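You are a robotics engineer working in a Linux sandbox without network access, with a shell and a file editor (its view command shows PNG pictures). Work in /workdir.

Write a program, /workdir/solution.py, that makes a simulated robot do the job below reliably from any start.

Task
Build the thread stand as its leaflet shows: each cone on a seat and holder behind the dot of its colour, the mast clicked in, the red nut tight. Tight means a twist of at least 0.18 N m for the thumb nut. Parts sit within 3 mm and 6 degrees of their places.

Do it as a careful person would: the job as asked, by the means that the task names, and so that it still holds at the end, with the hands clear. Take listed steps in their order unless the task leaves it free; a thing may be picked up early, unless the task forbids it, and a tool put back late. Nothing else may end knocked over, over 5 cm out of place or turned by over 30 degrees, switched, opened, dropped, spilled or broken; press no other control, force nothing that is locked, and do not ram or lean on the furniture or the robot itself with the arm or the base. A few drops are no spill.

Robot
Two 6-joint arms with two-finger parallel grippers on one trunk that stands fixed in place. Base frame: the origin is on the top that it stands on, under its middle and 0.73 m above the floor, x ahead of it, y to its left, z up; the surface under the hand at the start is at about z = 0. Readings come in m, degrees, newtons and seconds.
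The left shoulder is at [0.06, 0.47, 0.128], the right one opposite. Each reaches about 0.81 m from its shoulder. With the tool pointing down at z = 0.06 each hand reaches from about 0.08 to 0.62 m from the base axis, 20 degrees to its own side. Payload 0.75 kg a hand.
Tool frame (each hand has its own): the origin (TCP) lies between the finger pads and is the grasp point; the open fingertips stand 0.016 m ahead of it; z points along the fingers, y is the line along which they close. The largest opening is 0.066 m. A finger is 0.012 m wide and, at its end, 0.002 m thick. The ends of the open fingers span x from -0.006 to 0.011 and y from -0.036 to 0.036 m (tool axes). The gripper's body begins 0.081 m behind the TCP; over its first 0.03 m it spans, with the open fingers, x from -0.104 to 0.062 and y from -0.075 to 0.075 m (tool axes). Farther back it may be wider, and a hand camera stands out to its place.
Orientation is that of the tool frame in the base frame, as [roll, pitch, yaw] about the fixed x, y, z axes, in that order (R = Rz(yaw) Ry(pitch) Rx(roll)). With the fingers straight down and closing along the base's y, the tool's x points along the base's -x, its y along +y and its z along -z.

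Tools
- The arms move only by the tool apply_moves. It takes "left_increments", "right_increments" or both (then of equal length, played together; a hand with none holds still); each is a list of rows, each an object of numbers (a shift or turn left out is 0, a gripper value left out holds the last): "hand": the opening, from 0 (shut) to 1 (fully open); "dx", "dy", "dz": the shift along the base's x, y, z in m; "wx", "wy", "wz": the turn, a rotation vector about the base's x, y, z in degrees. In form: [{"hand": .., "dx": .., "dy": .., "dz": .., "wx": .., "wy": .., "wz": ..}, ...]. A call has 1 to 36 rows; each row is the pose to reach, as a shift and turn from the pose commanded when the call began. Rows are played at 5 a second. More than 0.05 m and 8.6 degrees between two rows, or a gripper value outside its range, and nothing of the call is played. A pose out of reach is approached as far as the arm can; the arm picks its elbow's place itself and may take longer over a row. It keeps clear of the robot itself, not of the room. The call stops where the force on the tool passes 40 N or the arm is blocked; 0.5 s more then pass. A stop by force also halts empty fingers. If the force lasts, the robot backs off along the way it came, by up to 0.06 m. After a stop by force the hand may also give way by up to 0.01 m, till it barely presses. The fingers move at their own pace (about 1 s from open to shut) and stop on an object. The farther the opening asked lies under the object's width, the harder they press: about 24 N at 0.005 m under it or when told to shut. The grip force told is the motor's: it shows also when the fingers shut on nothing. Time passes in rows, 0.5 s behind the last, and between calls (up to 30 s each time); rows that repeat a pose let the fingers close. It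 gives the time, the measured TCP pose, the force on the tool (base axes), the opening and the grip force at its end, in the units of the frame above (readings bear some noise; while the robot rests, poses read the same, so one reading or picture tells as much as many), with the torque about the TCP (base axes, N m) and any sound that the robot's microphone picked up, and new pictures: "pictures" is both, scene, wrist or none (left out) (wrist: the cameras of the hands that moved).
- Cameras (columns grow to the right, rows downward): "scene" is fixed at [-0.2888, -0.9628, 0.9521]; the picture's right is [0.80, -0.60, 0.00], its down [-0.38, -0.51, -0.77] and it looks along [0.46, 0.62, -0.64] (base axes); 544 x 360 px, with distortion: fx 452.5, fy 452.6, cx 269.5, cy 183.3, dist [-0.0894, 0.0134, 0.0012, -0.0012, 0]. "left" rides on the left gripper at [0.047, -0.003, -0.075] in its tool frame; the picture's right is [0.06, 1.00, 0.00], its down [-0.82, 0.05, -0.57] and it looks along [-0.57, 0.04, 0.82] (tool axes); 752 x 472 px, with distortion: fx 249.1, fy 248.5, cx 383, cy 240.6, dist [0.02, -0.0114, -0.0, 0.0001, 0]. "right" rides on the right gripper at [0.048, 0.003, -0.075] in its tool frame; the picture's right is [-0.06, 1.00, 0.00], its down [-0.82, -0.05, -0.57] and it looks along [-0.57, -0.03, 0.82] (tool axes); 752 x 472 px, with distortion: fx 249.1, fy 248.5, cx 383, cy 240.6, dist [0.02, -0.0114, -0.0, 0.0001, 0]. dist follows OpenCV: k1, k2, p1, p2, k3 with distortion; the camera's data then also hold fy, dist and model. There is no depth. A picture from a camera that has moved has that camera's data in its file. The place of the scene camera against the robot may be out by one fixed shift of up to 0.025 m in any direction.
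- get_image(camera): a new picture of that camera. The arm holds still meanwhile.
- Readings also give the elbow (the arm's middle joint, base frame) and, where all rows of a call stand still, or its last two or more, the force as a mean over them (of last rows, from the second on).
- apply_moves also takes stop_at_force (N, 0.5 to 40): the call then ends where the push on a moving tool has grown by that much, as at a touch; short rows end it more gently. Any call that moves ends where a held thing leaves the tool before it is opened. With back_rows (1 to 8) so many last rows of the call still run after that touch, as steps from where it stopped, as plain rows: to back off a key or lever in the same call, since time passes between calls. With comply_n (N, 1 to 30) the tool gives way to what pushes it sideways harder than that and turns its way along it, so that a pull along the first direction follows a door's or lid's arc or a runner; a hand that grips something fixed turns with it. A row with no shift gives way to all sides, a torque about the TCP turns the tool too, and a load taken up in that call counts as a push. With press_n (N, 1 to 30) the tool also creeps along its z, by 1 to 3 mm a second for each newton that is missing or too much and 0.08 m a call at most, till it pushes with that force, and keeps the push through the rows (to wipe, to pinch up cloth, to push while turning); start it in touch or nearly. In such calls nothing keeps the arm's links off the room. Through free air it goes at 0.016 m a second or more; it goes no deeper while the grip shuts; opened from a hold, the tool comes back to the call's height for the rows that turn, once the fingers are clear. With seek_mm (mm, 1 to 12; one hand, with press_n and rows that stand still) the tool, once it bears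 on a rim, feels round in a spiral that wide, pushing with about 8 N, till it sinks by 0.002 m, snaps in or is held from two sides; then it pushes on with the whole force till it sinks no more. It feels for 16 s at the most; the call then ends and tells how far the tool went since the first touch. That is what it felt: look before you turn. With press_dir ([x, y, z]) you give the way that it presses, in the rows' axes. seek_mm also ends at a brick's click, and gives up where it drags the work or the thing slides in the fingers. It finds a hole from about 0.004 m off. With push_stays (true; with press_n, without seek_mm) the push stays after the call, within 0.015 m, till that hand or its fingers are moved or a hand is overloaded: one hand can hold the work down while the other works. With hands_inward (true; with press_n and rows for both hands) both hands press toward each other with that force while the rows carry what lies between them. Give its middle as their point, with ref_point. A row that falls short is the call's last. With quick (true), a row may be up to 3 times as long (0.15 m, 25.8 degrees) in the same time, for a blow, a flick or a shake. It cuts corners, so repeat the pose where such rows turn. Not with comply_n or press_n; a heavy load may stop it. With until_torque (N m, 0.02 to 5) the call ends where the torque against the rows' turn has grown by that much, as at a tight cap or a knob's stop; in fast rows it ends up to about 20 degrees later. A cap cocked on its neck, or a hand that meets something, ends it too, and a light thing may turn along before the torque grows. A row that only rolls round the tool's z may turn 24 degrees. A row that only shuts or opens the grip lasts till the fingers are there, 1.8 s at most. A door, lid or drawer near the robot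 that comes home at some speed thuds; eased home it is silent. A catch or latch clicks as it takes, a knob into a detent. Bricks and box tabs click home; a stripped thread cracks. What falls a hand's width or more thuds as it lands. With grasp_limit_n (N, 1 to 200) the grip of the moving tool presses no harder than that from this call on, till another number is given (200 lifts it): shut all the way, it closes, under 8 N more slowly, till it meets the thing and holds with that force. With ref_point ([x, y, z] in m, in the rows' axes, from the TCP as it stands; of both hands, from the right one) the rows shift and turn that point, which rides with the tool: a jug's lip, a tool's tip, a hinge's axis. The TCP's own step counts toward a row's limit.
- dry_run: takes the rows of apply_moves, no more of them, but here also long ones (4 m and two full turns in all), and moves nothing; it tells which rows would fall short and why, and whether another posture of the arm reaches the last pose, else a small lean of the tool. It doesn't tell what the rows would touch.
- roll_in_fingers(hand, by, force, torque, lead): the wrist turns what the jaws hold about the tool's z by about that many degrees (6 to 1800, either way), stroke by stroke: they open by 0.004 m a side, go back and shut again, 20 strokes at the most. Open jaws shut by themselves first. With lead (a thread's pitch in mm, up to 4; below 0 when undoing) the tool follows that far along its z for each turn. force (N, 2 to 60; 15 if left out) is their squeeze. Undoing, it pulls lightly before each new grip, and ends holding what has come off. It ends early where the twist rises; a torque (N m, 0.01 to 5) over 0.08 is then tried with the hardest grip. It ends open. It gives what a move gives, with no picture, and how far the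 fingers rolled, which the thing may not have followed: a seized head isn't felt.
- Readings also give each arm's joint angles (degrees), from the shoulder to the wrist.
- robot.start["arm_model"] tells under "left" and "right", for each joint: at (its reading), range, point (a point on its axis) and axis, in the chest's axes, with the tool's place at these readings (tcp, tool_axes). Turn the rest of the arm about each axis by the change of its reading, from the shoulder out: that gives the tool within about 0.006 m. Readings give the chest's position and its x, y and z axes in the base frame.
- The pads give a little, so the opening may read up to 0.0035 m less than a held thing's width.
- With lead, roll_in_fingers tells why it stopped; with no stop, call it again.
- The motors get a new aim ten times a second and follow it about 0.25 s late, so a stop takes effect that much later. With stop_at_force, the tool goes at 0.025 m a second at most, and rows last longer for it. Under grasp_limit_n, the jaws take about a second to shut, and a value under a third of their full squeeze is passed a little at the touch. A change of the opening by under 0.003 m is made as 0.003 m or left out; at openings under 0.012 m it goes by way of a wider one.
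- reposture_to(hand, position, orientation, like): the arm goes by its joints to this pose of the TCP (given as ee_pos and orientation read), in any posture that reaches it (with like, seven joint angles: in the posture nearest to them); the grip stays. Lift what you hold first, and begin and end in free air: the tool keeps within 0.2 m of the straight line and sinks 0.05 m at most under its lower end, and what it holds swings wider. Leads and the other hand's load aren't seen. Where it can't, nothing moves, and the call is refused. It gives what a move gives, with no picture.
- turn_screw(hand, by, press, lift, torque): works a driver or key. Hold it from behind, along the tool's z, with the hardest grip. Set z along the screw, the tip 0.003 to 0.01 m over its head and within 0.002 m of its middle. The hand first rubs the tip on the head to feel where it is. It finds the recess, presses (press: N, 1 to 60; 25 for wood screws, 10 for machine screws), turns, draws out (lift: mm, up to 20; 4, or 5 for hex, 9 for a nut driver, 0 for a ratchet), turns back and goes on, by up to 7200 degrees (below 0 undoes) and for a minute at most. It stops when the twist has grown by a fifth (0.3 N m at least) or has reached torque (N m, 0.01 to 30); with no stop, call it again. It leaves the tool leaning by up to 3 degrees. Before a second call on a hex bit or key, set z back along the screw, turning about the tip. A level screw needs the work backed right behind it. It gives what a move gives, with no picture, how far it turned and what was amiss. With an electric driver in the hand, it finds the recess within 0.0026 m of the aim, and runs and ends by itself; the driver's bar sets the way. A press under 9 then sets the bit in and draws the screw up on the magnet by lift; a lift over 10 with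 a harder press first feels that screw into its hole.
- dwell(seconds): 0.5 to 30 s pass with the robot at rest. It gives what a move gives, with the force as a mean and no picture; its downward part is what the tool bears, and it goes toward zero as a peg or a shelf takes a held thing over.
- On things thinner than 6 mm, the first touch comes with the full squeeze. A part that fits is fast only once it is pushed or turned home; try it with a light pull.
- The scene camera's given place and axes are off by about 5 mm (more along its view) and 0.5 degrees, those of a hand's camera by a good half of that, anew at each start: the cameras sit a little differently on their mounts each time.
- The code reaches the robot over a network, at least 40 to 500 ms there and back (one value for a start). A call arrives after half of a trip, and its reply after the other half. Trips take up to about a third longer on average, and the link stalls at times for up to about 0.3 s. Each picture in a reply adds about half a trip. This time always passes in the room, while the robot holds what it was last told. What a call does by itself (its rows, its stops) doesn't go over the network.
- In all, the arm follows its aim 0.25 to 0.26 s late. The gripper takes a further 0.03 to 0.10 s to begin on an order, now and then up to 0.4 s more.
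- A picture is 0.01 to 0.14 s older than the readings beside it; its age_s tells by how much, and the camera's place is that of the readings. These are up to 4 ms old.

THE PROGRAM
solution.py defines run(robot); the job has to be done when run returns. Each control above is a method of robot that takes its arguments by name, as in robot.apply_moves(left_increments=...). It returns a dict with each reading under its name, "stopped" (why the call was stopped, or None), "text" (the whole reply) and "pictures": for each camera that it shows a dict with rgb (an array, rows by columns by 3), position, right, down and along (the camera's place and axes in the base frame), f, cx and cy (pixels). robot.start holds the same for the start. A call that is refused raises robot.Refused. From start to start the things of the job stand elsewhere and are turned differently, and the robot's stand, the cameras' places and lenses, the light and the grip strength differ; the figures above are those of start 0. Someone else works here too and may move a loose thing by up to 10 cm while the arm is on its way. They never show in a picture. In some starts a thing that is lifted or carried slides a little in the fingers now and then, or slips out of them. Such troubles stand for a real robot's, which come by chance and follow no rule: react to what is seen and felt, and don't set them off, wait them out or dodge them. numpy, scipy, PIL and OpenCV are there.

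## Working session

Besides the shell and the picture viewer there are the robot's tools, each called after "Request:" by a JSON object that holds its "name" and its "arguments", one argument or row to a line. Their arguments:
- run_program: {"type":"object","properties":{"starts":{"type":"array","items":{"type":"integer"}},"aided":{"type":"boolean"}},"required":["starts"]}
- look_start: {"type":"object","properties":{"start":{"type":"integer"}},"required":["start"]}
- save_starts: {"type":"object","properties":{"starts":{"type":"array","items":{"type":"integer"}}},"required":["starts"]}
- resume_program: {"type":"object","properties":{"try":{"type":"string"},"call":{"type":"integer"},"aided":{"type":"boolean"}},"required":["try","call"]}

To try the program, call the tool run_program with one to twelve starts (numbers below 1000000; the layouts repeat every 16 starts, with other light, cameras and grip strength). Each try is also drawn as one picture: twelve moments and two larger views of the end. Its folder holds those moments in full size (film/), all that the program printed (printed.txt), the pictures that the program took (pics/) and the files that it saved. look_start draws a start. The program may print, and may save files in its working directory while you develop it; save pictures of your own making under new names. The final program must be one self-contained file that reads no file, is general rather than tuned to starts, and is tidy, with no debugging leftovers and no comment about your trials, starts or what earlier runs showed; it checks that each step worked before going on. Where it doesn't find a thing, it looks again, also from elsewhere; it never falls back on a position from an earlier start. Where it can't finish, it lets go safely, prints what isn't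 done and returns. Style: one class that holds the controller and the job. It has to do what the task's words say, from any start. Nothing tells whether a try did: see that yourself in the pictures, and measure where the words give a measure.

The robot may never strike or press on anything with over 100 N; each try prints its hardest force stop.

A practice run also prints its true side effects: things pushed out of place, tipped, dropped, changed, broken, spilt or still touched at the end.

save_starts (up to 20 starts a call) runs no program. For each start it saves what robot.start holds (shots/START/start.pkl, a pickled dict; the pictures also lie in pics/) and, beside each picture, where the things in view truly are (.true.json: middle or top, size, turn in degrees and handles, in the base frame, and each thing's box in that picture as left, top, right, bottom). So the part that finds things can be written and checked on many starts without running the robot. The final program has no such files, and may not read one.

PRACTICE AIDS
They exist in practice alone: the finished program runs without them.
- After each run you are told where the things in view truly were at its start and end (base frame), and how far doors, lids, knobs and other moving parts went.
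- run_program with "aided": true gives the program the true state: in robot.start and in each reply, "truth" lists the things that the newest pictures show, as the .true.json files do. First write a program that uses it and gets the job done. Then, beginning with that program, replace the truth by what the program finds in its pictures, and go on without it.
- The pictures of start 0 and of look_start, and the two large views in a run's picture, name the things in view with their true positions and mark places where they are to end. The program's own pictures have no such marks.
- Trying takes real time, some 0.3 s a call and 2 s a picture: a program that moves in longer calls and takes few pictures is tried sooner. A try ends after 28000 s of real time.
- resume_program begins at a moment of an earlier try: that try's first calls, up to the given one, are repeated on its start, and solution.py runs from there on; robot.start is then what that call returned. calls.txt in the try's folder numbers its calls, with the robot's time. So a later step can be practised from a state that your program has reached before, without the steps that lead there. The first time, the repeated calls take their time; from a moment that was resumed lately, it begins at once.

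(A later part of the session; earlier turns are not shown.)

```bash
cd /workdir && ls -la . src dev runs && wc -l src/*.py && cat mk.sh && cat src/00_head.py src/10_geo.py
```

```text
.:
total 204
drwxr-xr-x  9 agent agent  4096 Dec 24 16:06 .
drwxr-xr-x 22 root  root   4096 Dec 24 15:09 ..
drwxr-xr-x  2 agent agent  4096 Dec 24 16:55 __pycache__
-rw-r--r--  1 agent agent 74485 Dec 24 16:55 build.py
drwxr-xr-x  2 agent agent  4096 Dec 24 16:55 dev
-rw-r--r--  1 agent agent   873 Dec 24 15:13 layout.py
-rwxr-xr-x  1 agent agent   523 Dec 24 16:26 mk.sh
drwxr-xr-x  2 agent agent  4096 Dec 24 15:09 pics
drwxr-xr-x 26 agent agent  4096 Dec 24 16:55 runs
drwxr-xr-x 18 agent agent  4096 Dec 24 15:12 shots
-rw-r--r--  1 agent agent   564 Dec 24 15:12 show_true.py
-rw-r--r--  1 agent agent 77459 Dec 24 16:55 solution.py
drwxr-xr-x  2 agent agent  4096 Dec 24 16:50 src
drwxr-xr-x  3 agent agent  4096 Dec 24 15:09 start0

dev:
total 132
drwxr-xr-x 2 agent agent 4096 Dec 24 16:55 .
drwxr-xr-x 9 agent agent 4096 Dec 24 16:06 ..
-rw-r--r-- 1 agent agent 7209 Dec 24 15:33 ba.py
-rw-r--r-- 1 agent agent 4754 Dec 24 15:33 ba2.py
-rw-r--r-- 1 agent agent 3332 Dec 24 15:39 ba3.py
-rw-r--r-- 1 agent agent  281 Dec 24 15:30 col.py
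-rw-r--r-- 1 agent agent 1649 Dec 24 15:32 col2.py
-rw-r--r-- 1 agent agent  761 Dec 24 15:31 dots.py
-rw-r--r-- 1 agent agent  626 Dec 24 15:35 em.py
-rw-r--r-- 1 agent agent 1223 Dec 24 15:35 em2.py
-rw-r--r-- 1 agent agent 1116 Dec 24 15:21 exp_common.py
-rw-r--r-- 1 agent agent 2627 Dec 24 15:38 fing.py
-rw-r--r-- 1 agent agent 1875 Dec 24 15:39 fing2.py
-rw-r--r-- 1 agent agent 2117 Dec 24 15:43 fing3.py
-rw-r--r-- 1 agent agent 1900 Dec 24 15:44 fing4.py
-rw-r--r-- 1 agent agent  993 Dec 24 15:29 fr.py
-rw-r--r-- 1 agent agent 1028 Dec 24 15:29 fr2.py
-rw-r--r-- 1 agent agent 2169 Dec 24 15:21 kin.py
-rw-r--r-- 1 agent agent 1320 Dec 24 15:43 leaf.py
-rw-r--r-- 1 agent agent 5680 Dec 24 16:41 lib.py
-rw-r--r-- 1 agent agent  613 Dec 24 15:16 mont.py
-rw-r--r-- 1 agent agent 1276 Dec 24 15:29 plot.py
-rw-r--r-- 1 agent agent  271 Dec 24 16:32 replay.py
lrwxrwxrwx 1 agent agent    7 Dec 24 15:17 runs -> ../runs
lrwxrwxrwx 1 agent agent    8 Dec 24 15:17 shots -> ../shots
-rw-r--r-- 1 agent agent 1767 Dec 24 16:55 summ.py
-rw-r--r-- 1 agent agent  226 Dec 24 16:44 t1.py
-rw-r--r-- 1 agent agent 1590 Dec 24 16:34 t2.py
-rw-r--r-- 1 agent agent 2974 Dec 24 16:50 tail.py
-rw-r--r-- 1 agent agent 2404 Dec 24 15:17 tb.py
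-rw-r--r-- 1 agent agent 1312 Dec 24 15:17 tb2.py
-rw-r--r-- 1 agent agent 3922 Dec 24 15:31 vis0.py

runs:
total 104
drwxr-xr-x 26 agent agent 4096 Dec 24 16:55 .
drwxr-xr-x  9 agent agent 4096 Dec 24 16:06 ..
drwxr-xr-x  3 agent agent 4096 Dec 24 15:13 002_start10
drwxr-xr-x  4 agent agent 4096 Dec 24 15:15 003_start10
drwxr-xr-x  4 agent agent 4096 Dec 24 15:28 004_start1
drwxr-xr-x  4 agent agent 4096 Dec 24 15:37 005_start10
drwxr-xr-x  4 agent agent 4096 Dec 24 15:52 006_start26
drwxr-xr-x  4 agent agent 4096 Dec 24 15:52 006_start42
drwxr-xr-x  4 agent agent 4096 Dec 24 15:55 007_start26
drwxr-xr-x  4 agent agent 4096 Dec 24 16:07 008_start16
drwxr-xr-x  4 agent agent 4096 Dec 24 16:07 008_start19
drwxr-xr-x  4 agent agent 4096 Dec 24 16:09 009_start19
drwxr-xr-x  4 agent agent 4096 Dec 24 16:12 010_start16
drwxr-xr-x  4 agent agent 4096 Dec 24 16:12 010_start17
drwxr-xr-x  4 agent agent 4096 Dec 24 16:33 011_start0
drwxr-xr-x  4 agent agent 4096 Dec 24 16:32 011_start3
drwxr-xr-x  4 agent agent 4096 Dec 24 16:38 012_start3
drwxr-xr-x  4 agent agent 4096 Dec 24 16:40 013_start3
drwxr-xr-x  4 agent agent 4096 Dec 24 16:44 014_start3
drwxr-xr-x  4 agent agent 4096 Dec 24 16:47 015_start3
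drwxr-xr-x  4 agent agent 4096 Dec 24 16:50 016_start3
drwxr-xr-x  4 agent agent 4096 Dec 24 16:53 017_start3
drwxr-xr-x  4 agent agent 4096 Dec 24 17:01 018_start0
drwxr-xr-x  4 agent agent 4096 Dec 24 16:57 018_start1
drwxr-xr-x  4 agent agent 4096 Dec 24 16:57 018_start2
drwxr-xr-x  4 agent agent 4096 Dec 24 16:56 018_start4

src:
total 96
drwxr-xr-x 2 agent agent  4096 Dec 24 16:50 .
drwxr-xr-x 9 agent agent  4096 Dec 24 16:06 ..
-rw-r--r-- 1 agent agent  3115 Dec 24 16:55 00_head.py
-rw-r--r-- 1 agent agent  3617 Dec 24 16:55 10_geo.py
-rw-r--r-- 1 agent agent  9533 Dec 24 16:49 20_shapes.py
-rw-r--r-- 1 agent agent 10484 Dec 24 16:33 30_vision.py
-rw-r--r-- 1 agent agent 12135 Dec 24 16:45 40_arm.py
-rw-r--r-- 1 agent agent  8561 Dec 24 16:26 50_see.py
-rw-r--r-- 1 agent agent  7187 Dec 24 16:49 55_find.py
-rw-r--r-- 1 agent agent  5636 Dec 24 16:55 60_plan.py
-rw-r--r-- 1 agent agent 14207 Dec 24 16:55 70_handle.py
   65 src/00_head.py
   98 src/10_geo.py
  180 src/20_shapes.py
  189 src/30_vision.py
  228 src/40_arm.py
  144 src/50_see.py
  124 src/55_find.py
   97 src/60_plan.py
  256 src/70_handle.py
 1381 total
#!/bin/bash
# usage: mk.sh [state.pkl to resume from]
cd /workdir; python3 - "$1" <<'PY'
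import glob,sys,os
parts=[open(f).read().rstrip('\n') for f in sorted(glob.glob('src/[0-9]*.py'))]
out=parts[0]
for p in parts[1:]: out+=('\n\n' if p.startswith('    ') else '\n\n\n')+p
tail=open('dev/tail.py').read()
if sys.argv[1]: tail=tail.replace('_RESUME = None','_RESUME = %r'%os.path.abspath(sys.argv[1]))
open('build.py','w').write(out+'\n'); open('solution.py','w').write(out+'\n'+tail)
PY
python3 -m py_compile solution.py
"""Builds the thread stand with two arms and their hand cameras.

The parts are found by fitting their known outlines to the pictures.  The screwed-down base
plate serves as a gauge, against which each arm's readings are calibrated.
"""
import itertools
from types import SimpleNamespace as Record

import cv2
import numpy as np
from scipy.optimize import least_squares
from scipy.sparse.csgraph import dijkstra
from scipy.spatial import ConvexHull
from scipy.spatial.transform import Rotation

MM, DEG = 1e-3, np.pi / 180

# The arm.  Joints: waist, shoulder, elbow, roll, pitch, spin.
SHOULDER = {"left": np.array([0.06, 0.47, 0.128]), "right": np.array([0.06, -0.47, 0.128])}
UPPER_ARM, FOREARM, HAND_LENGTH = 0.30584, 0.30, 0.1997
JOINT_AXES = (2, 1, 1, 0, 1, 0)
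JOINT_LOW = np.array([-150, -150, 20, -120, 18, -162]) * DEG
JOINT_HIGH = np.array([150, -14, 155, 120, 120, 162]) * DEG
LINK_WEIGHTS = ((1, (0.15, 0, 0), 7.8), (2, (0.15, 0, 0), 7.8), (6, (0, 0, -0.12), 6.9))
FRICTION_LEAD = np.array([0.12, 0.98, 0.5, 0.1, 0.17, 0.16]) * DEG
SAG_PER_LOAD = np.array([0, 0.22, 0.1, 0.7, 0.7, 0]) * DEG
FULL_OPENING = 0.066
PAD = np.array([2.5, 0, 9.0]) * MM
PARKED = {"left": (0.22, 0.33, 0.30), "right": (0.27, -0.45, 0.30)}
LEANS, LYING_LEANS = np.array([0, 10, 20, 30, 40, -12]) * DEG, np.array([45, 55, -45]) * DEG
HOVER = 10 * MM

# One finger in mm: along the tool's x, outward from its pad, along the tool's z.
FINGER_HULLS = (
    ((9, 0, 17), (-1, 0, 17), (9, 2, 17), (-1, 2, 17), (-21, 4, -40), (-20, 4, -58), (20, 29, -41),
     (4, 28, -72), (18, 2, -35)),
    ((25, 23, -42), (25, 36.5, -43), (23, 29, -51), (14, 31, -69), (-9, 29, -71), (-21, 7, -64),
     (20, 3.5, -40)))
FINGER_EDGE = ((13.87, 15.1, -11.63), (8.86, 0.31, 16.82), (-1.02, -0.12, 15.66), (-21, 5.38, -39.78))

# The stand, in its plate's frame: x ahead, y along the pins, z up from the table.
PLATE_TOP, PIN_TOP, SOCKET_TOP = 11.8 * MM, 80 * MM, 41 * MM
PIN_Y = np.array([134.3, 52.1, -52.1, -134.3]) * MM
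DOT_X, DOT_RADIUS = -42.5 * MM, 9.5 * MM
MAST_FOOT = 10.5 * MM  # above the table, while the mast waits in its wooden block
PITCH, THREAD_LENGTH = 1.25 * MM, 7 * MM
TIGHT = 0.28  # N m, well above the 0.18 asked for
CONE_COLOURS = ("yellow", "green", "purple", "pink")
KIT = (*(("cone", colour, 1) for colour in CONE_COLOURS), ("seat", "black", 4), ("holder", "white", 4),
       ("nut", "red", 1), ("collar", "brass", 1), ("bar", "grey", 1), ("mast in block", "wood", 1))

# Ranges of log(R/G), log(B/G) and G, with the table's wood as the white reference.
WOOD = np.array([200.0, 148.0, 85.0])
COLOURS = {
    "yellow": ((0.1, 0.55), (-9, -0.8), (50, 999)),
    "green": ((-9, -0.2), (-9, 0.1), (25, 999)),
    "purple": ((0.15, 9), (0.15, 9), (0, 999)),
    "pink": ((0.3, 0.95), (-0.15, 0.15), (45, 999)),
    "red": ((0.62, 9), (-0.5, 0.0), (0, 999)),
    "brass": ((0.15, 0.7), (-9, -0.7), (0, 999)),
    "black": ((-0.2, 0.25), (-0.38, 0.2), (0, 115)),
    "grey": ((-0.15, 0.2), (-0.33, 0.15), (70, 230)),
    "white": ((-0.15, 0.2), (-0.38, 0.15), (100, 999)),
    "wood": ((0.16, 0.6), (-0.95, -0.33), (30, 999)),
}
# ---------------------------------------------------------------- geometry

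def turn(axis, angle):
    """4x4 rotation(s) about the axis 0, 1 or 2."""
    angle = np.asarray(angle, float)
    m = np.zeros(angle.shape + (4, 4))
    i, j = (axis + 1) % 3, (axis + 2) % 3
    m[..., axis, axis] = m[..., 3, 3] = 1
    m[..., i, i] = m[..., j, j] = np.cos(angle)
    m[..., j, i] = np.sin(angle)
    m[..., i, j] = -m[..., j, i]
    return m


def shift(x=0.0, y=0.0, z=0.0):
    """4x4 translation(s)."""
    offset = np.stack(np.broadcast_arrays(x, y, z), -1)
    m = np.tile(np.eye(4), offset.shape[:-1] + (1, 1))
    m[..., :3, 3] = offset
    return m


def inverse(m):
    return np.linalg.inv(m)


def apply(m, points):
    return points @ np.swapaxes(m[..., :3, :3], -1, -2) + (m[..., None, :3, 3] if m.ndim > 2 else m[:3, 3])


def from_twist(twist):
    m = shift(*twist[:3])
    m[:3, :3] = Rotation.from_rotvec(twist[3:]).as_matrix()
    return m


def to_twist(m):
    return np.r_[m[:3, 3], Rotation.from_matrix(m[:3, :3]).as_rotvec()]


def difference(a, b):
    """Shift and rotation vector, in the outer axes, that lead from pose b to pose a."""
    return np.r_[a[:3, 3] - b[:3, 3], Rotation.from_matrix(a[:3, :3] @ b[:3, :3].T).as_rotvec()]


def moved(m, step):
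    """The pose m shifted and turned about its own origin by a step in the outer axes."""
    return shift(*m[:3, 3]) @ from_twist(step) @ shift(*-m[:3, 3]) @ m


def yaw_of(m):
    return np.arctan2(m[1, 0], m[0, 0])


def pointing(yaw, lean):
    """Tool orientation: fingers down, then swung by lean toward the heading yaw."""
    return turn(2, yaw) @ turn(1, np.pi - np.asarray(lean))


# ---------------------------------------------------------------- arm kinematics

def link_frames(side, q):
    """Frames of the six joints and of the tool, shape (..., 7, 4, 4)."""
    frame, frames = shift(*SHOULDER[side]), []
    for j, (axis, length) in enumerate(zip(JOINT_AXES, (0, 0, UPPER_ARM, FOREARM, 0, 0))):
        frame = frame @ shift(length) @ turn(axis, q[..., j])
        frames.append(frame)
    frames.append(frame @ shift(HAND_LENGTH) @ turn(1, np.pi / 2))
    return np.stack(frames, -3)


def forward(side, q):
    return link_frames(side, q)[..., 6, :, :]


def joints_for(side, tool):
    """Elbow-up joint angles for the tool pose(s); NaN where out of reach."""
    wrist = tool[..., :3, 3] - HAND_LENGTH * tool[..., :3, 2] - SHOULDER[side]
    cosine = ((wrist ** 2).sum(-1) - UPPER_ARM ** 2 - FOREARM ** 2) / (2 * UPPER_ARM * FOREARM)
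    elbow = np.arccos(np.where(np.abs(cosine) < 1, cosine, np.nan))
    waist = np.arctan2(wrist[..., 1], wrist[..., 0])
    shoulder = (-np.arctan2(wrist[..., 2], np.hypot(wrist[..., 0], wrist[..., 1]))
                - np.arctan2(FOREARM * np.sin(elbow), UPPER_ARM + FOREARM * cosine))
    w = turn(1, -shoulder - elbow) @ turn(2, -waist) @ tool @ turn(1, -np.pi / 2)
    return np.stack([waist, shoulder, elbow, np.arctan2(w[..., 1, 0], -w[..., 2, 0]),
                     np.arccos(np.clip(w[..., 0, 0], -1, 1)), np.arctan2(w[..., 0, 1], w[..., 0, 2])], -1)


def gravity_load(q):
    """Rough torque (N m) that the arm's own weight puts on each joint."""
    frames = link_frames("left", q)
    load = np.zeros(q.shape)
    for link, place, weight in LINK_WEIGHTS:
        point = frames[..., link, :3, :] @ np.r_[place, 1]
        for j in range(1, min(link, 4) + 1):
            lever, axis = point - frames[..., j, :3, 3], frames[..., j, :3, JOINT_AXES[j]]
            load[..., j] += weight * (axis[..., 1] * lever[..., 0] - axis[..., 0] * lever[..., 1])
    return load
```

```bash
cd /workdir && cat src/20_shapes.py src/30_vision.py
```

```text
# ---------------------------------------------------------------- shapes (given in mm)

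SAMPLE_UNITS = np.array([MM, MM, MM, 1, 1, 1])


def circle(radius, z, x=0.0, y=0.0):
    """Samples of a level circle, each a point and its tangent."""
    count = int(np.clip(1.5 * radius, 10, 36))
    a = (np.arange(count) + 0.5) * 2 * np.pi / count
    return np.c_[x + radius * np.cos(a), y + radius * np.sin(a), z + 0 * a, -np.sin(a), np.cos(a), 0 * a]


def polyline(corners, spacing=5.0):
    samples = []
    for a, b in zip(np.array(corners[:-1], float), np.array(corners[1:], float)):
        length = np.linalg.norm(b - a)
        t = np.linspace(0, 1, int(np.clip(length / spacing, 3, 24)) + 2)[1:-1, None]
        samples.append(np.c_[a + t * (b - a), 0 * t + (b - a) / length])
    return np.vstack(samples)


def rectangle(half_x, half_y, z, x=0.0, y=0.0):
    return [(x + a * half_x, y + b * half_y, z) for a, b in ((1, 1), (-1, 1), (-1, -1), (1, -1), (1, 1))]


def lathe(r0, z0, r1, z1, x=0.0, y=0.0, rounded=False):
    """A truncated cone about an upright axis; rounded rims show only against the background."""
    a = np.arange(16) * np.pi / 8
    corners = np.vstack([np.c_[x + r * np.cos(a), y + r * np.sin(a), z + 0 * a] for r, z in ((r0, z0), (r1, z1))])
    rims = [circle(r0, z0, x, y), circle(r1, z1, x, y)]
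    return Record(corners=corners, flanks=[(r0, z0, r1, z1, x, y)], edges=[] if rounded else rims,
                  brows=rims if rounded else [])


def cuboid(half_x, half_y, z0, z1, x=0.0, y=0.0):
    low, high = rectangle(half_x, half_y, z0, x, y), rectangle(half_x, half_y, z1, x, y)
    posts = [polyline(pair) for pair in zip(low[1:], high[1:])]
    return Record(corners=np.array(low[1:] + high[1:], float), flanks=[], brows=[],
                  edges=[polyline(low), polyline(high)] + posts)


def surface_points(corners, spacing):
    """Points spread over the convex hull of the corners."""
    corners = np.array(corners, float)
    weights = np.array([(a, b, 24 - a - b) for a in range(25) for b in range(25 - a)]) / 24
    points = np.vstack([corners] + [weights @ corners[face] for face in ConvexHull(corners).simplices])
    return points[np.unique(np.round(points / spacing), axis=0, return_index=True)[1]]


def make_shape(solids, marks=(), **facts):
    """A union of convex solids with marks on it; the first solid bears the thing's colour."""
    corners = [s.corners * MM for s in solids]
    middle = corners[0].mean(0)
    levels = np.linspace(-0.8, 0.8, 5)[:, None, None]
    along = np.eye(3)[np.ptp(corners[0], axis=0).argmax()]
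    spokes = (corners[0] - middle)[::max(1, len(corners[0]) // 8)]
    probes = middle + 0.6 * spokes * (1 - along) + levels * along * np.abs(spokes @ along)[:, None]
    if solids[0].flanks and along[2] == 0:
        probes = middle + 0.7 * (corners[0] - middle)[16:]
    return Record(
        corners=corners, middle=middle, probes=probes.reshape(-1, 3),
        reach=max(np.linalg.norm(c - middle, axis=1).max() for c in corners),
        height=max(c[:, 2].max() for c in corners),
        planes=[np.unique(ConvexHull(c).equations.round(7), axis=0) for c in corners],
        edges=np.vstack([e for s in solids for e in s.edges] + list(marks)) * SAMPLE_UNITS,
        brows=np.vstack([np.zeros((0, 6))] + [e for s in solids for e in s.brows]) * SAMPLE_UNITS,
        flanks=[f for s in solids for f in s.flanks],
        skin=np.vstack([surface_points(s.corners, 9) for s in solids]) * MM, **facts)


def bore(radius, *heights):
    return [circle(radius, z) for z in heights]


def leaflet_solid():
    face = [(0, 212, 0), (0, -212, 0), (140, -212, 264), (140, 212, 264)]
    return Record(corners=np.array(face + [(195, 212, 0), (195, -212, 0)], float),
                  edges=[polyline(face + face[:1])], flanks=[], brows=[])


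def mast_solids(z):
    return [cuboid(8, 8, z, z + 164.5), cuboid(5.35, 5.35, z + 164.5, z + 175.5), lathe(4, z + 175.5, 4, z + 199),
            lathe(4, z + 199, 3.1, z + 201)]


BLOCK_SOLIDS = [cuboid(28.2, 28.2, 0, 9), cuboid(18, 18, 9, 39.4)]
SHAPES = {
    "plate": make_shape(
        [cuboid(47.55, 174.3, 0, 11.8, -8.75), cuboid(15, 15, 11.8, 41)]
        + [lathe(3.9, 11.8, 3.9, 74, 0, y) for y in PIN_Y / MM] + [lathe(3.9, 74, 2, 80, 0, y) for y in PIN_Y / MM],
        [circle(9.5, 11.8, -42.5, y) for y in PIN_Y / MM] + [polyline(rectangle(8.2, 8.2, 41))]
        + [circle(4.5, 11.8, x, y) for x in (-44, 30) for y in (-93, 93)]),
    "leaflet": make_shape([leaflet_solid()]),
    "block": make_shape(BLOCK_SOLIDS, [polyline(rectangle(10, 10, 39.4))], turns=4),
    "mast in block": make_shape(BLOCK_SOLIDS + mast_solids(MAST_FOOT / MM), turns=4),
    "seat": make_shape([lathe(27.6, 0.8, 27.7, 11, rounded=True)], bore(4.3, 0, 11), turns=0, grip=10.5 * MM, width=55.4 * MM),
    "holder": make_shape([lathe(17.4, 0.8, 14.7, 34.4, rounded=True), lathe(14.7, 34.4, 11.3, 41, rounded=True)],
                         bore(4.3, 0, 41) + bore(11.3, 41), turns=0, grip=27 * MM, width=30 * MM),
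    "cone": make_shape([lathe(27.7, 9.6, 21.4, 94, rounded=True), lathe(11, 98, 11, 108),
                        lathe(24, 0, 27.7, 9.6, rounded=True)], bore(8.7, 108), turns=0, grip=76 * MM, width=46.5 * MM),
    "mast": make_shape(mast_solids(0), turns=4, grip=144 * MM, width=16 * MM),
    "bar": make_shape([cuboid(148, 11, 0, 12)],
                      [circle(r, z, x) for r in (2.7, 5) for z in (0, 12) for x in PIN_Y / MM]
                      + [polyline(rectangle(5.6, 5.6, z)) for z in (0, 12)], turns=2, grip=10.5 * MM, width=22 * MM),
    "collar": make_shape([lathe(10.6, 0, 10.6, 10)], bore(4.3, 0, 10), turns=0, grip=10 * MM, width=21.2 * MM),
    "nut": make_shape([lathe(15.6, 0, 15.6, 16)], bore(4, 0, 16), turns=0, grip=12 * MM, width=31 * MM),
    "arm base": make_shape([lathe(105, 0, 100, 30), lathe(80, 30, 75, 85), lathe(60, 85, 60, 160)]),
    "other kits": make_shape([cuboid(220, 200, 0, 110, 80, 660), cuboid(110, 200, 0, 280, 200, 690),
                            cuboid(220, 200, 0, 110, 80, -690), cuboid(110, 200, 0, 280, 200, -720)]),
    "camera pole": make_shape([lathe(55, 0, 55, 30), lathe(35, 30, 35, 700)]),
}
FINGER_POINTS = np.vstack([surface_points(hull, 8) for hull in FINGER_HULLS]) * MM

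# Balls (link, centre, radius) that enclose the arm and the gripper's body.
BALLS = ([(1, (x, 0, 0.06 * x / 0.3 - 0.01), 0.042) for x in np.linspace(0.14, 0.3, 4)]
         + [(2, (x, 0, 0), 0.04) for x in np.linspace(0, 0.3, 7)]
         + [(6, (0, 0, z), 0.04) for z in (-0.17, -0.135)]
         + [(6, (x, y, -0.103), 0.023) for x in (-0.02, 0.015) for y in (-0.055, -0.02, 0.02, 0.055)]
         + [(6, (x, y, z), 0.024) for x, z in ((-0.052, -0.115), (-0.084, -0.106), (0.044, -0.098))
            for y in (-0.012, 0.012)])


def both_fingers(points, opening):
    """Points of one finger, placed on both in the tool's frame."""
    points = points + [0, opening / 2, 0]
    return np.vstack([points, points * [1, -1, 1]])


def finger_outline(opening):
    edges = polyline(FINGER_EDGE, 1.5) * SAMPLE_UNITS + [0, opening / 2, 0, 0, 0, 0]
    return Record(edges=np.vstack([edges, edges * [1, -1, 1, 1, -1, 1]]), brows=np.zeros((0, 6)), flanks=[], planes=[])


def outline(shape, eye):
    """The samples of a shape's edges and silhouette that the eye sees, all in the shape's frame."""
    behind = shape.brows[:, :3] + 0.1 * (shape.brows[:, :3] - eye)
    samples = [shape.edges, shape.brows[~hidden(shape, eye, behind)]]
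    for r0, z0, r1, z1, x, y in shape.flanks:
        dx, dy, dz = eye / MM - (x, y, z0)
        spread = np.arccos(np.clip((r0 + (r1 - r0) * dz / (z1 - z0)) / (np.hypot(dx, dy) + 1e-9), -1, 1))
        for a in np.arctan2(dy, dx) + np.array([spread, -spread]) if 0 < spread < np.pi else ():
            ends = [(x + r * np.cos(a), y + r * np.sin(a), z) for r, z in ((r0, z0), (r1, z1))]
            samples.append(polyline(ends, 4) * SAMPLE_UNITS)
    samples = np.vstack(samples)
    return samples[~hidden(shape, eye, samples[:, :3])]


def hidden(shape, eye, points):
    """Which points the shape hides from the eye; all in the shape's frame."""
    result = np.zeros(len(points), bool)
    for planes in shape.planes:
        room, rate = -planes[:, 3] - 0.2 * MM - planes[:, :3] @ eye, (points - eye) @ planes[:, :3].T
        t = room / np.where(rate == 0, 1e-12, rate)
        result |= np.where(rate < 0, t, 0).max(1) < np.where(rate >= 0, t, 1).min(1).clip(max=1)
    return result


def distance_to(shape, points):
    """A lower bound of the distance from points in its frame to the shape."""
    return np.min([(points @ p[:, :3].T + p[:, 3]).max(-1) for p in shape.planes], axis=0)


def resting(shape, rotation):
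    """The pose in which the shape, so turned, touches the table with its middle over the origin."""
    x, y, _ = apply(rotation, shape.middle)
    return shift(-x, -y, -apply(rotation, np.vstack(shape.corners))[:, 2].min()) @ rotation


def upright(shape):
    """The shape's upright poses on the table, turned in steps that the search can bridge."""
    step = 6 * MM / shape.corners[0][:, :2].max()
    return [turn(2, yaw) for yaw in (np.arange(0, 2 * np.pi / shape.turns, step) if shape.turns else [0])]


def thing(kind, pose, colour=None):
    return Record(kind=kind, shape=SHAPES[kind], pose=pose, colour=colour, placed=False, lost=False, quality=0.0)


def spread_of(x, y, z, about_x, about_y, about_z):
    return np.array([x * MM, y * MM, z * MM, about_x * DEG, about_y * DEG, about_z * DEG])
# ---------------------------------------------------------------- pictures

def project(view, points):
    """Pixels and depths of points in the base frame."""
    local = apply(view.from_base, points)
    depth = np.maximum(local[..., 2], 1e-3)
    return local[..., :2] / depth[..., None] * view.focal + view.centre, depth


def back_project(view, pixels, height):
    """Where the pixels' rays meet a level plane."""
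    rays = np.c_[(pixels - view.centre) / view.focal, np.ones(len(pixels))] @ view.camera[:3, :3].T
    eye = view.camera[:3, 3]
    return eye + rays * ((height - eye[2]) / np.minimum(rays[:, 2:], -1e-3))


def lookup(image, pixels, *layer):
    """Values at the pixels; those outside the picture get the value of its rim."""
    rows, columns = image.shape[-2:]
    at = (pixels + 0.5).astype(int)
    return image[layer + (at[..., 1].clip(0, rows - 1), at[..., 0].clip(0, columns - 1))]


def colour_mask(view, colour):
    if "tones" not in view.cache:
        smooth = view.image + 1
        green, blue = smooth[..., 1] / smooth[..., 0], smooth[..., 2] / smooth[..., 0]
        wood = (0.62 < green) & (green < 0.86) & (0.3 < blue) & (blue < 0.6) & (smooth[..., 0] > 80) & view.clear
        level = np.median(smooth[wood][::7], 0) if wood.sum() > 4000 else view.arm.wood
        view.arm.wood = level
        r, g, b = np.moveaxis(smooth * (WOOD / level).astype(np.float32), -1, 0)
        view.cache["tones"] = np.log(r / g), np.log(b / g), g
    if colour not in view.cache:
        view.cache[colour] = np.all([(low < tone) & (tone < high) for tone, (low, high)
                                     in zip(view.cache["tones"], COLOURS[colour])], axis=0)
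    return view.cache[colour]


def edge_layers(view):
    """For eight directions, how well an edge that runs so shows near each pixel."""
    if "edges" not in view.cache:
        gx, gy = view.gradients
        xx, xy, yy = (gx * gx).sum(2), (gx * gy).sum(2), (gy * gy).sum(2)
        layers = []
        for a in np.arange(8) * np.pi / 8:
            across = xx * float(np.sin(a) ** 2) - xy * float(np.sin(2 * a)) + yy * float(np.cos(a) ** 2)
            layer = np.square(np.square(across / (xx + yy + 1e-3))) * across / (across + 40)
            layers.append(cv2.blur(cv2.dilate(layer, np.ones((3, 3), np.uint8)), (3, 3)))
        view.cache["edges"] = np.array(layers)
    return view.cache["edges"]


def visible_outline(view, shape, pose, others):
    """Points of the outline that the view shows, their pixels and normals, and their share of the outline."""
    eye = view.camera[:3, 3]
    samples = outline(shape, apply(inverse(pose), eye))
    points = apply(pose, samples[:, :3])
    pixels, depth = project(view, points)
    run = project(view, points + 1e-4 * samples[:, 3:] @ pose[:3, :3].T)[0] - pixels
    normals = np.c_[-run[:, 1], run[:, 0]] / (np.linalg.norm(run, axis=1, keepdims=True) + 1e-12)
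    seen = lookup(view.clear, pixels) & (depth > 0.02)
    for other in others:
        if not seen.any():
            break
        into = inverse(other.pose)
        start, ends = apply(into, eye), apply(into, points[seen])
        rays, to_middle = ends - start, other.shape.middle - start
        t = (rays @ to_middle / (rays ** 2).sum(1)).clip(0, 1)
        if (np.linalg.norm(t[:, None] * rays - to_middle, axis=1) < other.shape.reach).any():
            seen[seen] = ~hidden(other.shape, start, ends)
    return points[seen], pixels[seen], normals[seen], seen.sum() / max(len(seen), 1)


def nearest_edges(view, pixels, normals, reach):
    """Offset along each normal to the likeliest edge, and that edge's strength."""
    steps = np.arange(-reach - 0.5, reach + 0.6, 0.5)
    at = (pixels[:, None] + steps[:, None] * normals[:, None]).astype(np.float32)
    gx, gy = (cv2.remap(g, at, None, cv2.INTER_CUBIC) for g in view.gradients)
    nx, ny = normals[:, 0, None, None], normals[:, 1, None, None]
    across, along = np.linalg.norm(gx * nx + gy * ny, axis=2), np.linalg.norm(gy * nx - gx * ny, axis=2)
    before, here, after = across[:, :-2], across[:, 1:-1], across[:, 2:]
    strength = np.where((here >= before) & (here > after), here - along[:, 1:-1], 0).clip(0)
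    best = np.arange(len(pixels)), (strength * np.exp(-2 * (steps[1:-1] / reach) ** 2)).argmax(1)
    bend = np.minimum(before[best] - 2 * here[best] + after[best], -1e-6)
    return steps[1:-1][best[1]] + (0.25 * (before[best] - after[best]) / bend).clip(-0.5, 0.5), strength[best]


def fit_outline(view, things, spread, frame=None, others=(), reaches=(6, 4, 3, 2)):
    """Moves the things, as one body, till their outlines lie on the picture's edges.

    spread is how far they may be off: shifts and turns in the axes of the frame.
    The result's pose is that of the first thing.
    """
    frame = shift(*things[0].pose[:3, 3]) if frame is None else frame
    into, prior, twist = inverse(frame), np.diag(1 / np.square(spread)), np.zeros(6)
    fit = Record(pose=things[0].pose, support=0.0, shown=0.0, count=0, information=0 * prior)
    for reach in reaches:
        body = [Record(shape=t.shape, pose=frame @ from_twist(twist) @ into @ t.pose) for t in things]
        seen = [visible_outline(view, t.shape, t.pose, [o for o in [*body, *others] if o is not t]) for t in body]
        points, pixels, normals = (np.vstack([s[k] for s in seen]) for k in range(3))
        if len(points) < 10:
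            fit.support = 0.0
            return fit
        offsets, strength = nearest_edges(view, pixels, normals, reach)
        blur = np.hypot(0.6, 0.2 * MM * view.focal[0] / project(view, points)[1])
        nudged = project(view, points + 1e-5 * frame[:3, :3].T[:, None])[0]
        pull = ((nudged - pixels) * normals).sum(-1).T / 1e-5
        rates = np.c_[pull, np.cross(apply(into, points), pull)]
        step = np.zeros(6)
        for scale in reach * np.array([0.9, 0.6, 0.45, 0.4, 0.4]):
            weights = (strength / 15).clip(0, 1) / (1 + ((offsets - rates @ step) / scale) ** 2) ** 2 / blur ** 2
            fit.information = rates.T * weights @ rates
            step = np.linalg.solve(fit.information + prior, rates.T @ (weights * offsets) - prior @ twist)
        twist += step
        fit.pose = frame @ from_twist(twist) @ into @ things[0].pose
        fit.count, fit.shown = len(points), seen[0][3]
        fit.support = np.mean((np.abs(offsets - rates @ step) < 1.4 * blur) & (strength > 3))
    return fit


def colour_share(view, colour, points):
    """Along the last axis: the share of the points in clear view that have the colour, and the share in view."""
    pixels = project(view, points)[0]
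    clear = lookup(view.clear, pixels)
    return (lookup(colour_mask(view, colour), pixels) & clear).sum(-1) / clear.sum(-1).clip(1), clear.mean(-1)


def edge_scores(view, places, samples):
    """How well the picture's edges match the outline samples, shifted to each of the places."""
    points = places[:, None] + samples[:, :3]
    pixels = project(view, points)[0]
    run = project(view, points + 1e-3 * samples[:, 3:])[0] - pixels
    layer = np.round(np.arctan2(run[..., 1], run[..., 0]) * 8 / np.pi).astype(int) % 8
    clear = lookup(view.clear, pixels)
    return (lookup(edge_layers(view), pixels, layer) * clear).sum(1) / (0.8 * clear.sum(1) + 0.2 * len(samples))


def likely_poses(view, shape, colour, rests, within, most):
    """The best places on the table for the shape in any of its resting poses, by colour and edges."""
    seeds = cv2.dilate(colour_mask(view, colour).astype(np.uint8), np.ones((5, 5), np.uint8)).astype(bool)
    stride = 2 if len(rests) < 4 else 3
    pixels = stride * np.argwhere((seeds & view.clear)[::stride, ::stride])[:, ::-1]
    found, places, eye = [], {}, view.camera[:3, 3]
    for rest in rests:
        height = round(apply(rest, shape.middle)[2], 4)
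        if height not in places:
            points = back_project(view, pixels, height) * [1, 1, 0]
            places[height] = points[within(points) & (np.linalg.norm(points - eye, axis=1) < 0.62)]
        points, probes = places[height], apply(rest, shape.probes)
        for some, need in ((probes[[0, len(probes) // 2, -1]], 0.6), (probes[::3], 0.7)):
            share, seen = colour_share(view, colour, points[:, None] + some)
            points = points[(share >= need) & (seen > 0.3)]
        if len(points):
            samples = outline(shape, apply(inverse(rest), eye - np.median(points, 0)))
            samples = np.c_[apply(rest, samples[:, :3]), samples[:, 3:] @ rest[:3, :3].T]
            for count, keep in ((12, 400), (70, 40)):
                scores = edge_scores(view, points, samples[np.linspace(0, len(samples) - 1, count).astype(int)])
                order = np.argsort(-scores)[:keep]
                points, scores = points[order], scores[order]
            found += [(score, point, rest) for score, point in zip(scores, points) if score > 0.25]
    poses, taken = [], np.zeros((0, 3))
    for _, point, rest in sorted(found, key=lambda f: -f[0])[:600]:
        near = np.linalg.norm(taken - point, axis=1) < 0.015
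        if len(poses) < most and near.sum() < 2 and not any(n and r is rest for n, (_, r) in zip(near, poses)):
            poses.append((point, rest))
            taken = np.vstack([taken, point])
    return [shift(*point) @ rest for point, rest in poses]


def find_dots(view):
    """The plate's pose as its four dots give it, and their colours from left to right; or None."""
    spots = []
    for colour in CONE_COLOURS:
        mask = (colour_mask(view, colour) & view.clear).astype(np.uint8)
        spots.append([])
        for contour in cv2.findContours(mask, cv2.RETR_EXTERNAL, cv2.CHAIN_APPROX_NONE)[0]:
            if 14 < len(contour) < 300:
                rim = back_project(view, contour[:, 0], PLATE_TOP)[:, :2]
                radii = np.linalg.norm(rim - rim.mean(0), axis=1) / DOT_RADIUS
                if 0.65 < radii.mean() < 1.25 and radii.std() < 0.2:
                    spots[-1].append((colour, rim.mean(0)))
    for row in itertools.product(*spots):
        colours, places = zip(*sorted(row, key=lambda spot: -spot[1][1]))
        middle = np.mean(places, 0)
        along = PIN_Y @ (places - middle) / (PIN_Y @ PIN_Y)
        if abs(np.linalg.norm(along) - 1) < 0.12 and np.abs(places - middle - np.outer(PIN_Y, along)).max() < 0.007:
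            pose = shift(*middle) @ turn(2, np.arctan2(-along[0], along[1])) @ shift(-DOT_X)
            return pose, colours
    return None
```

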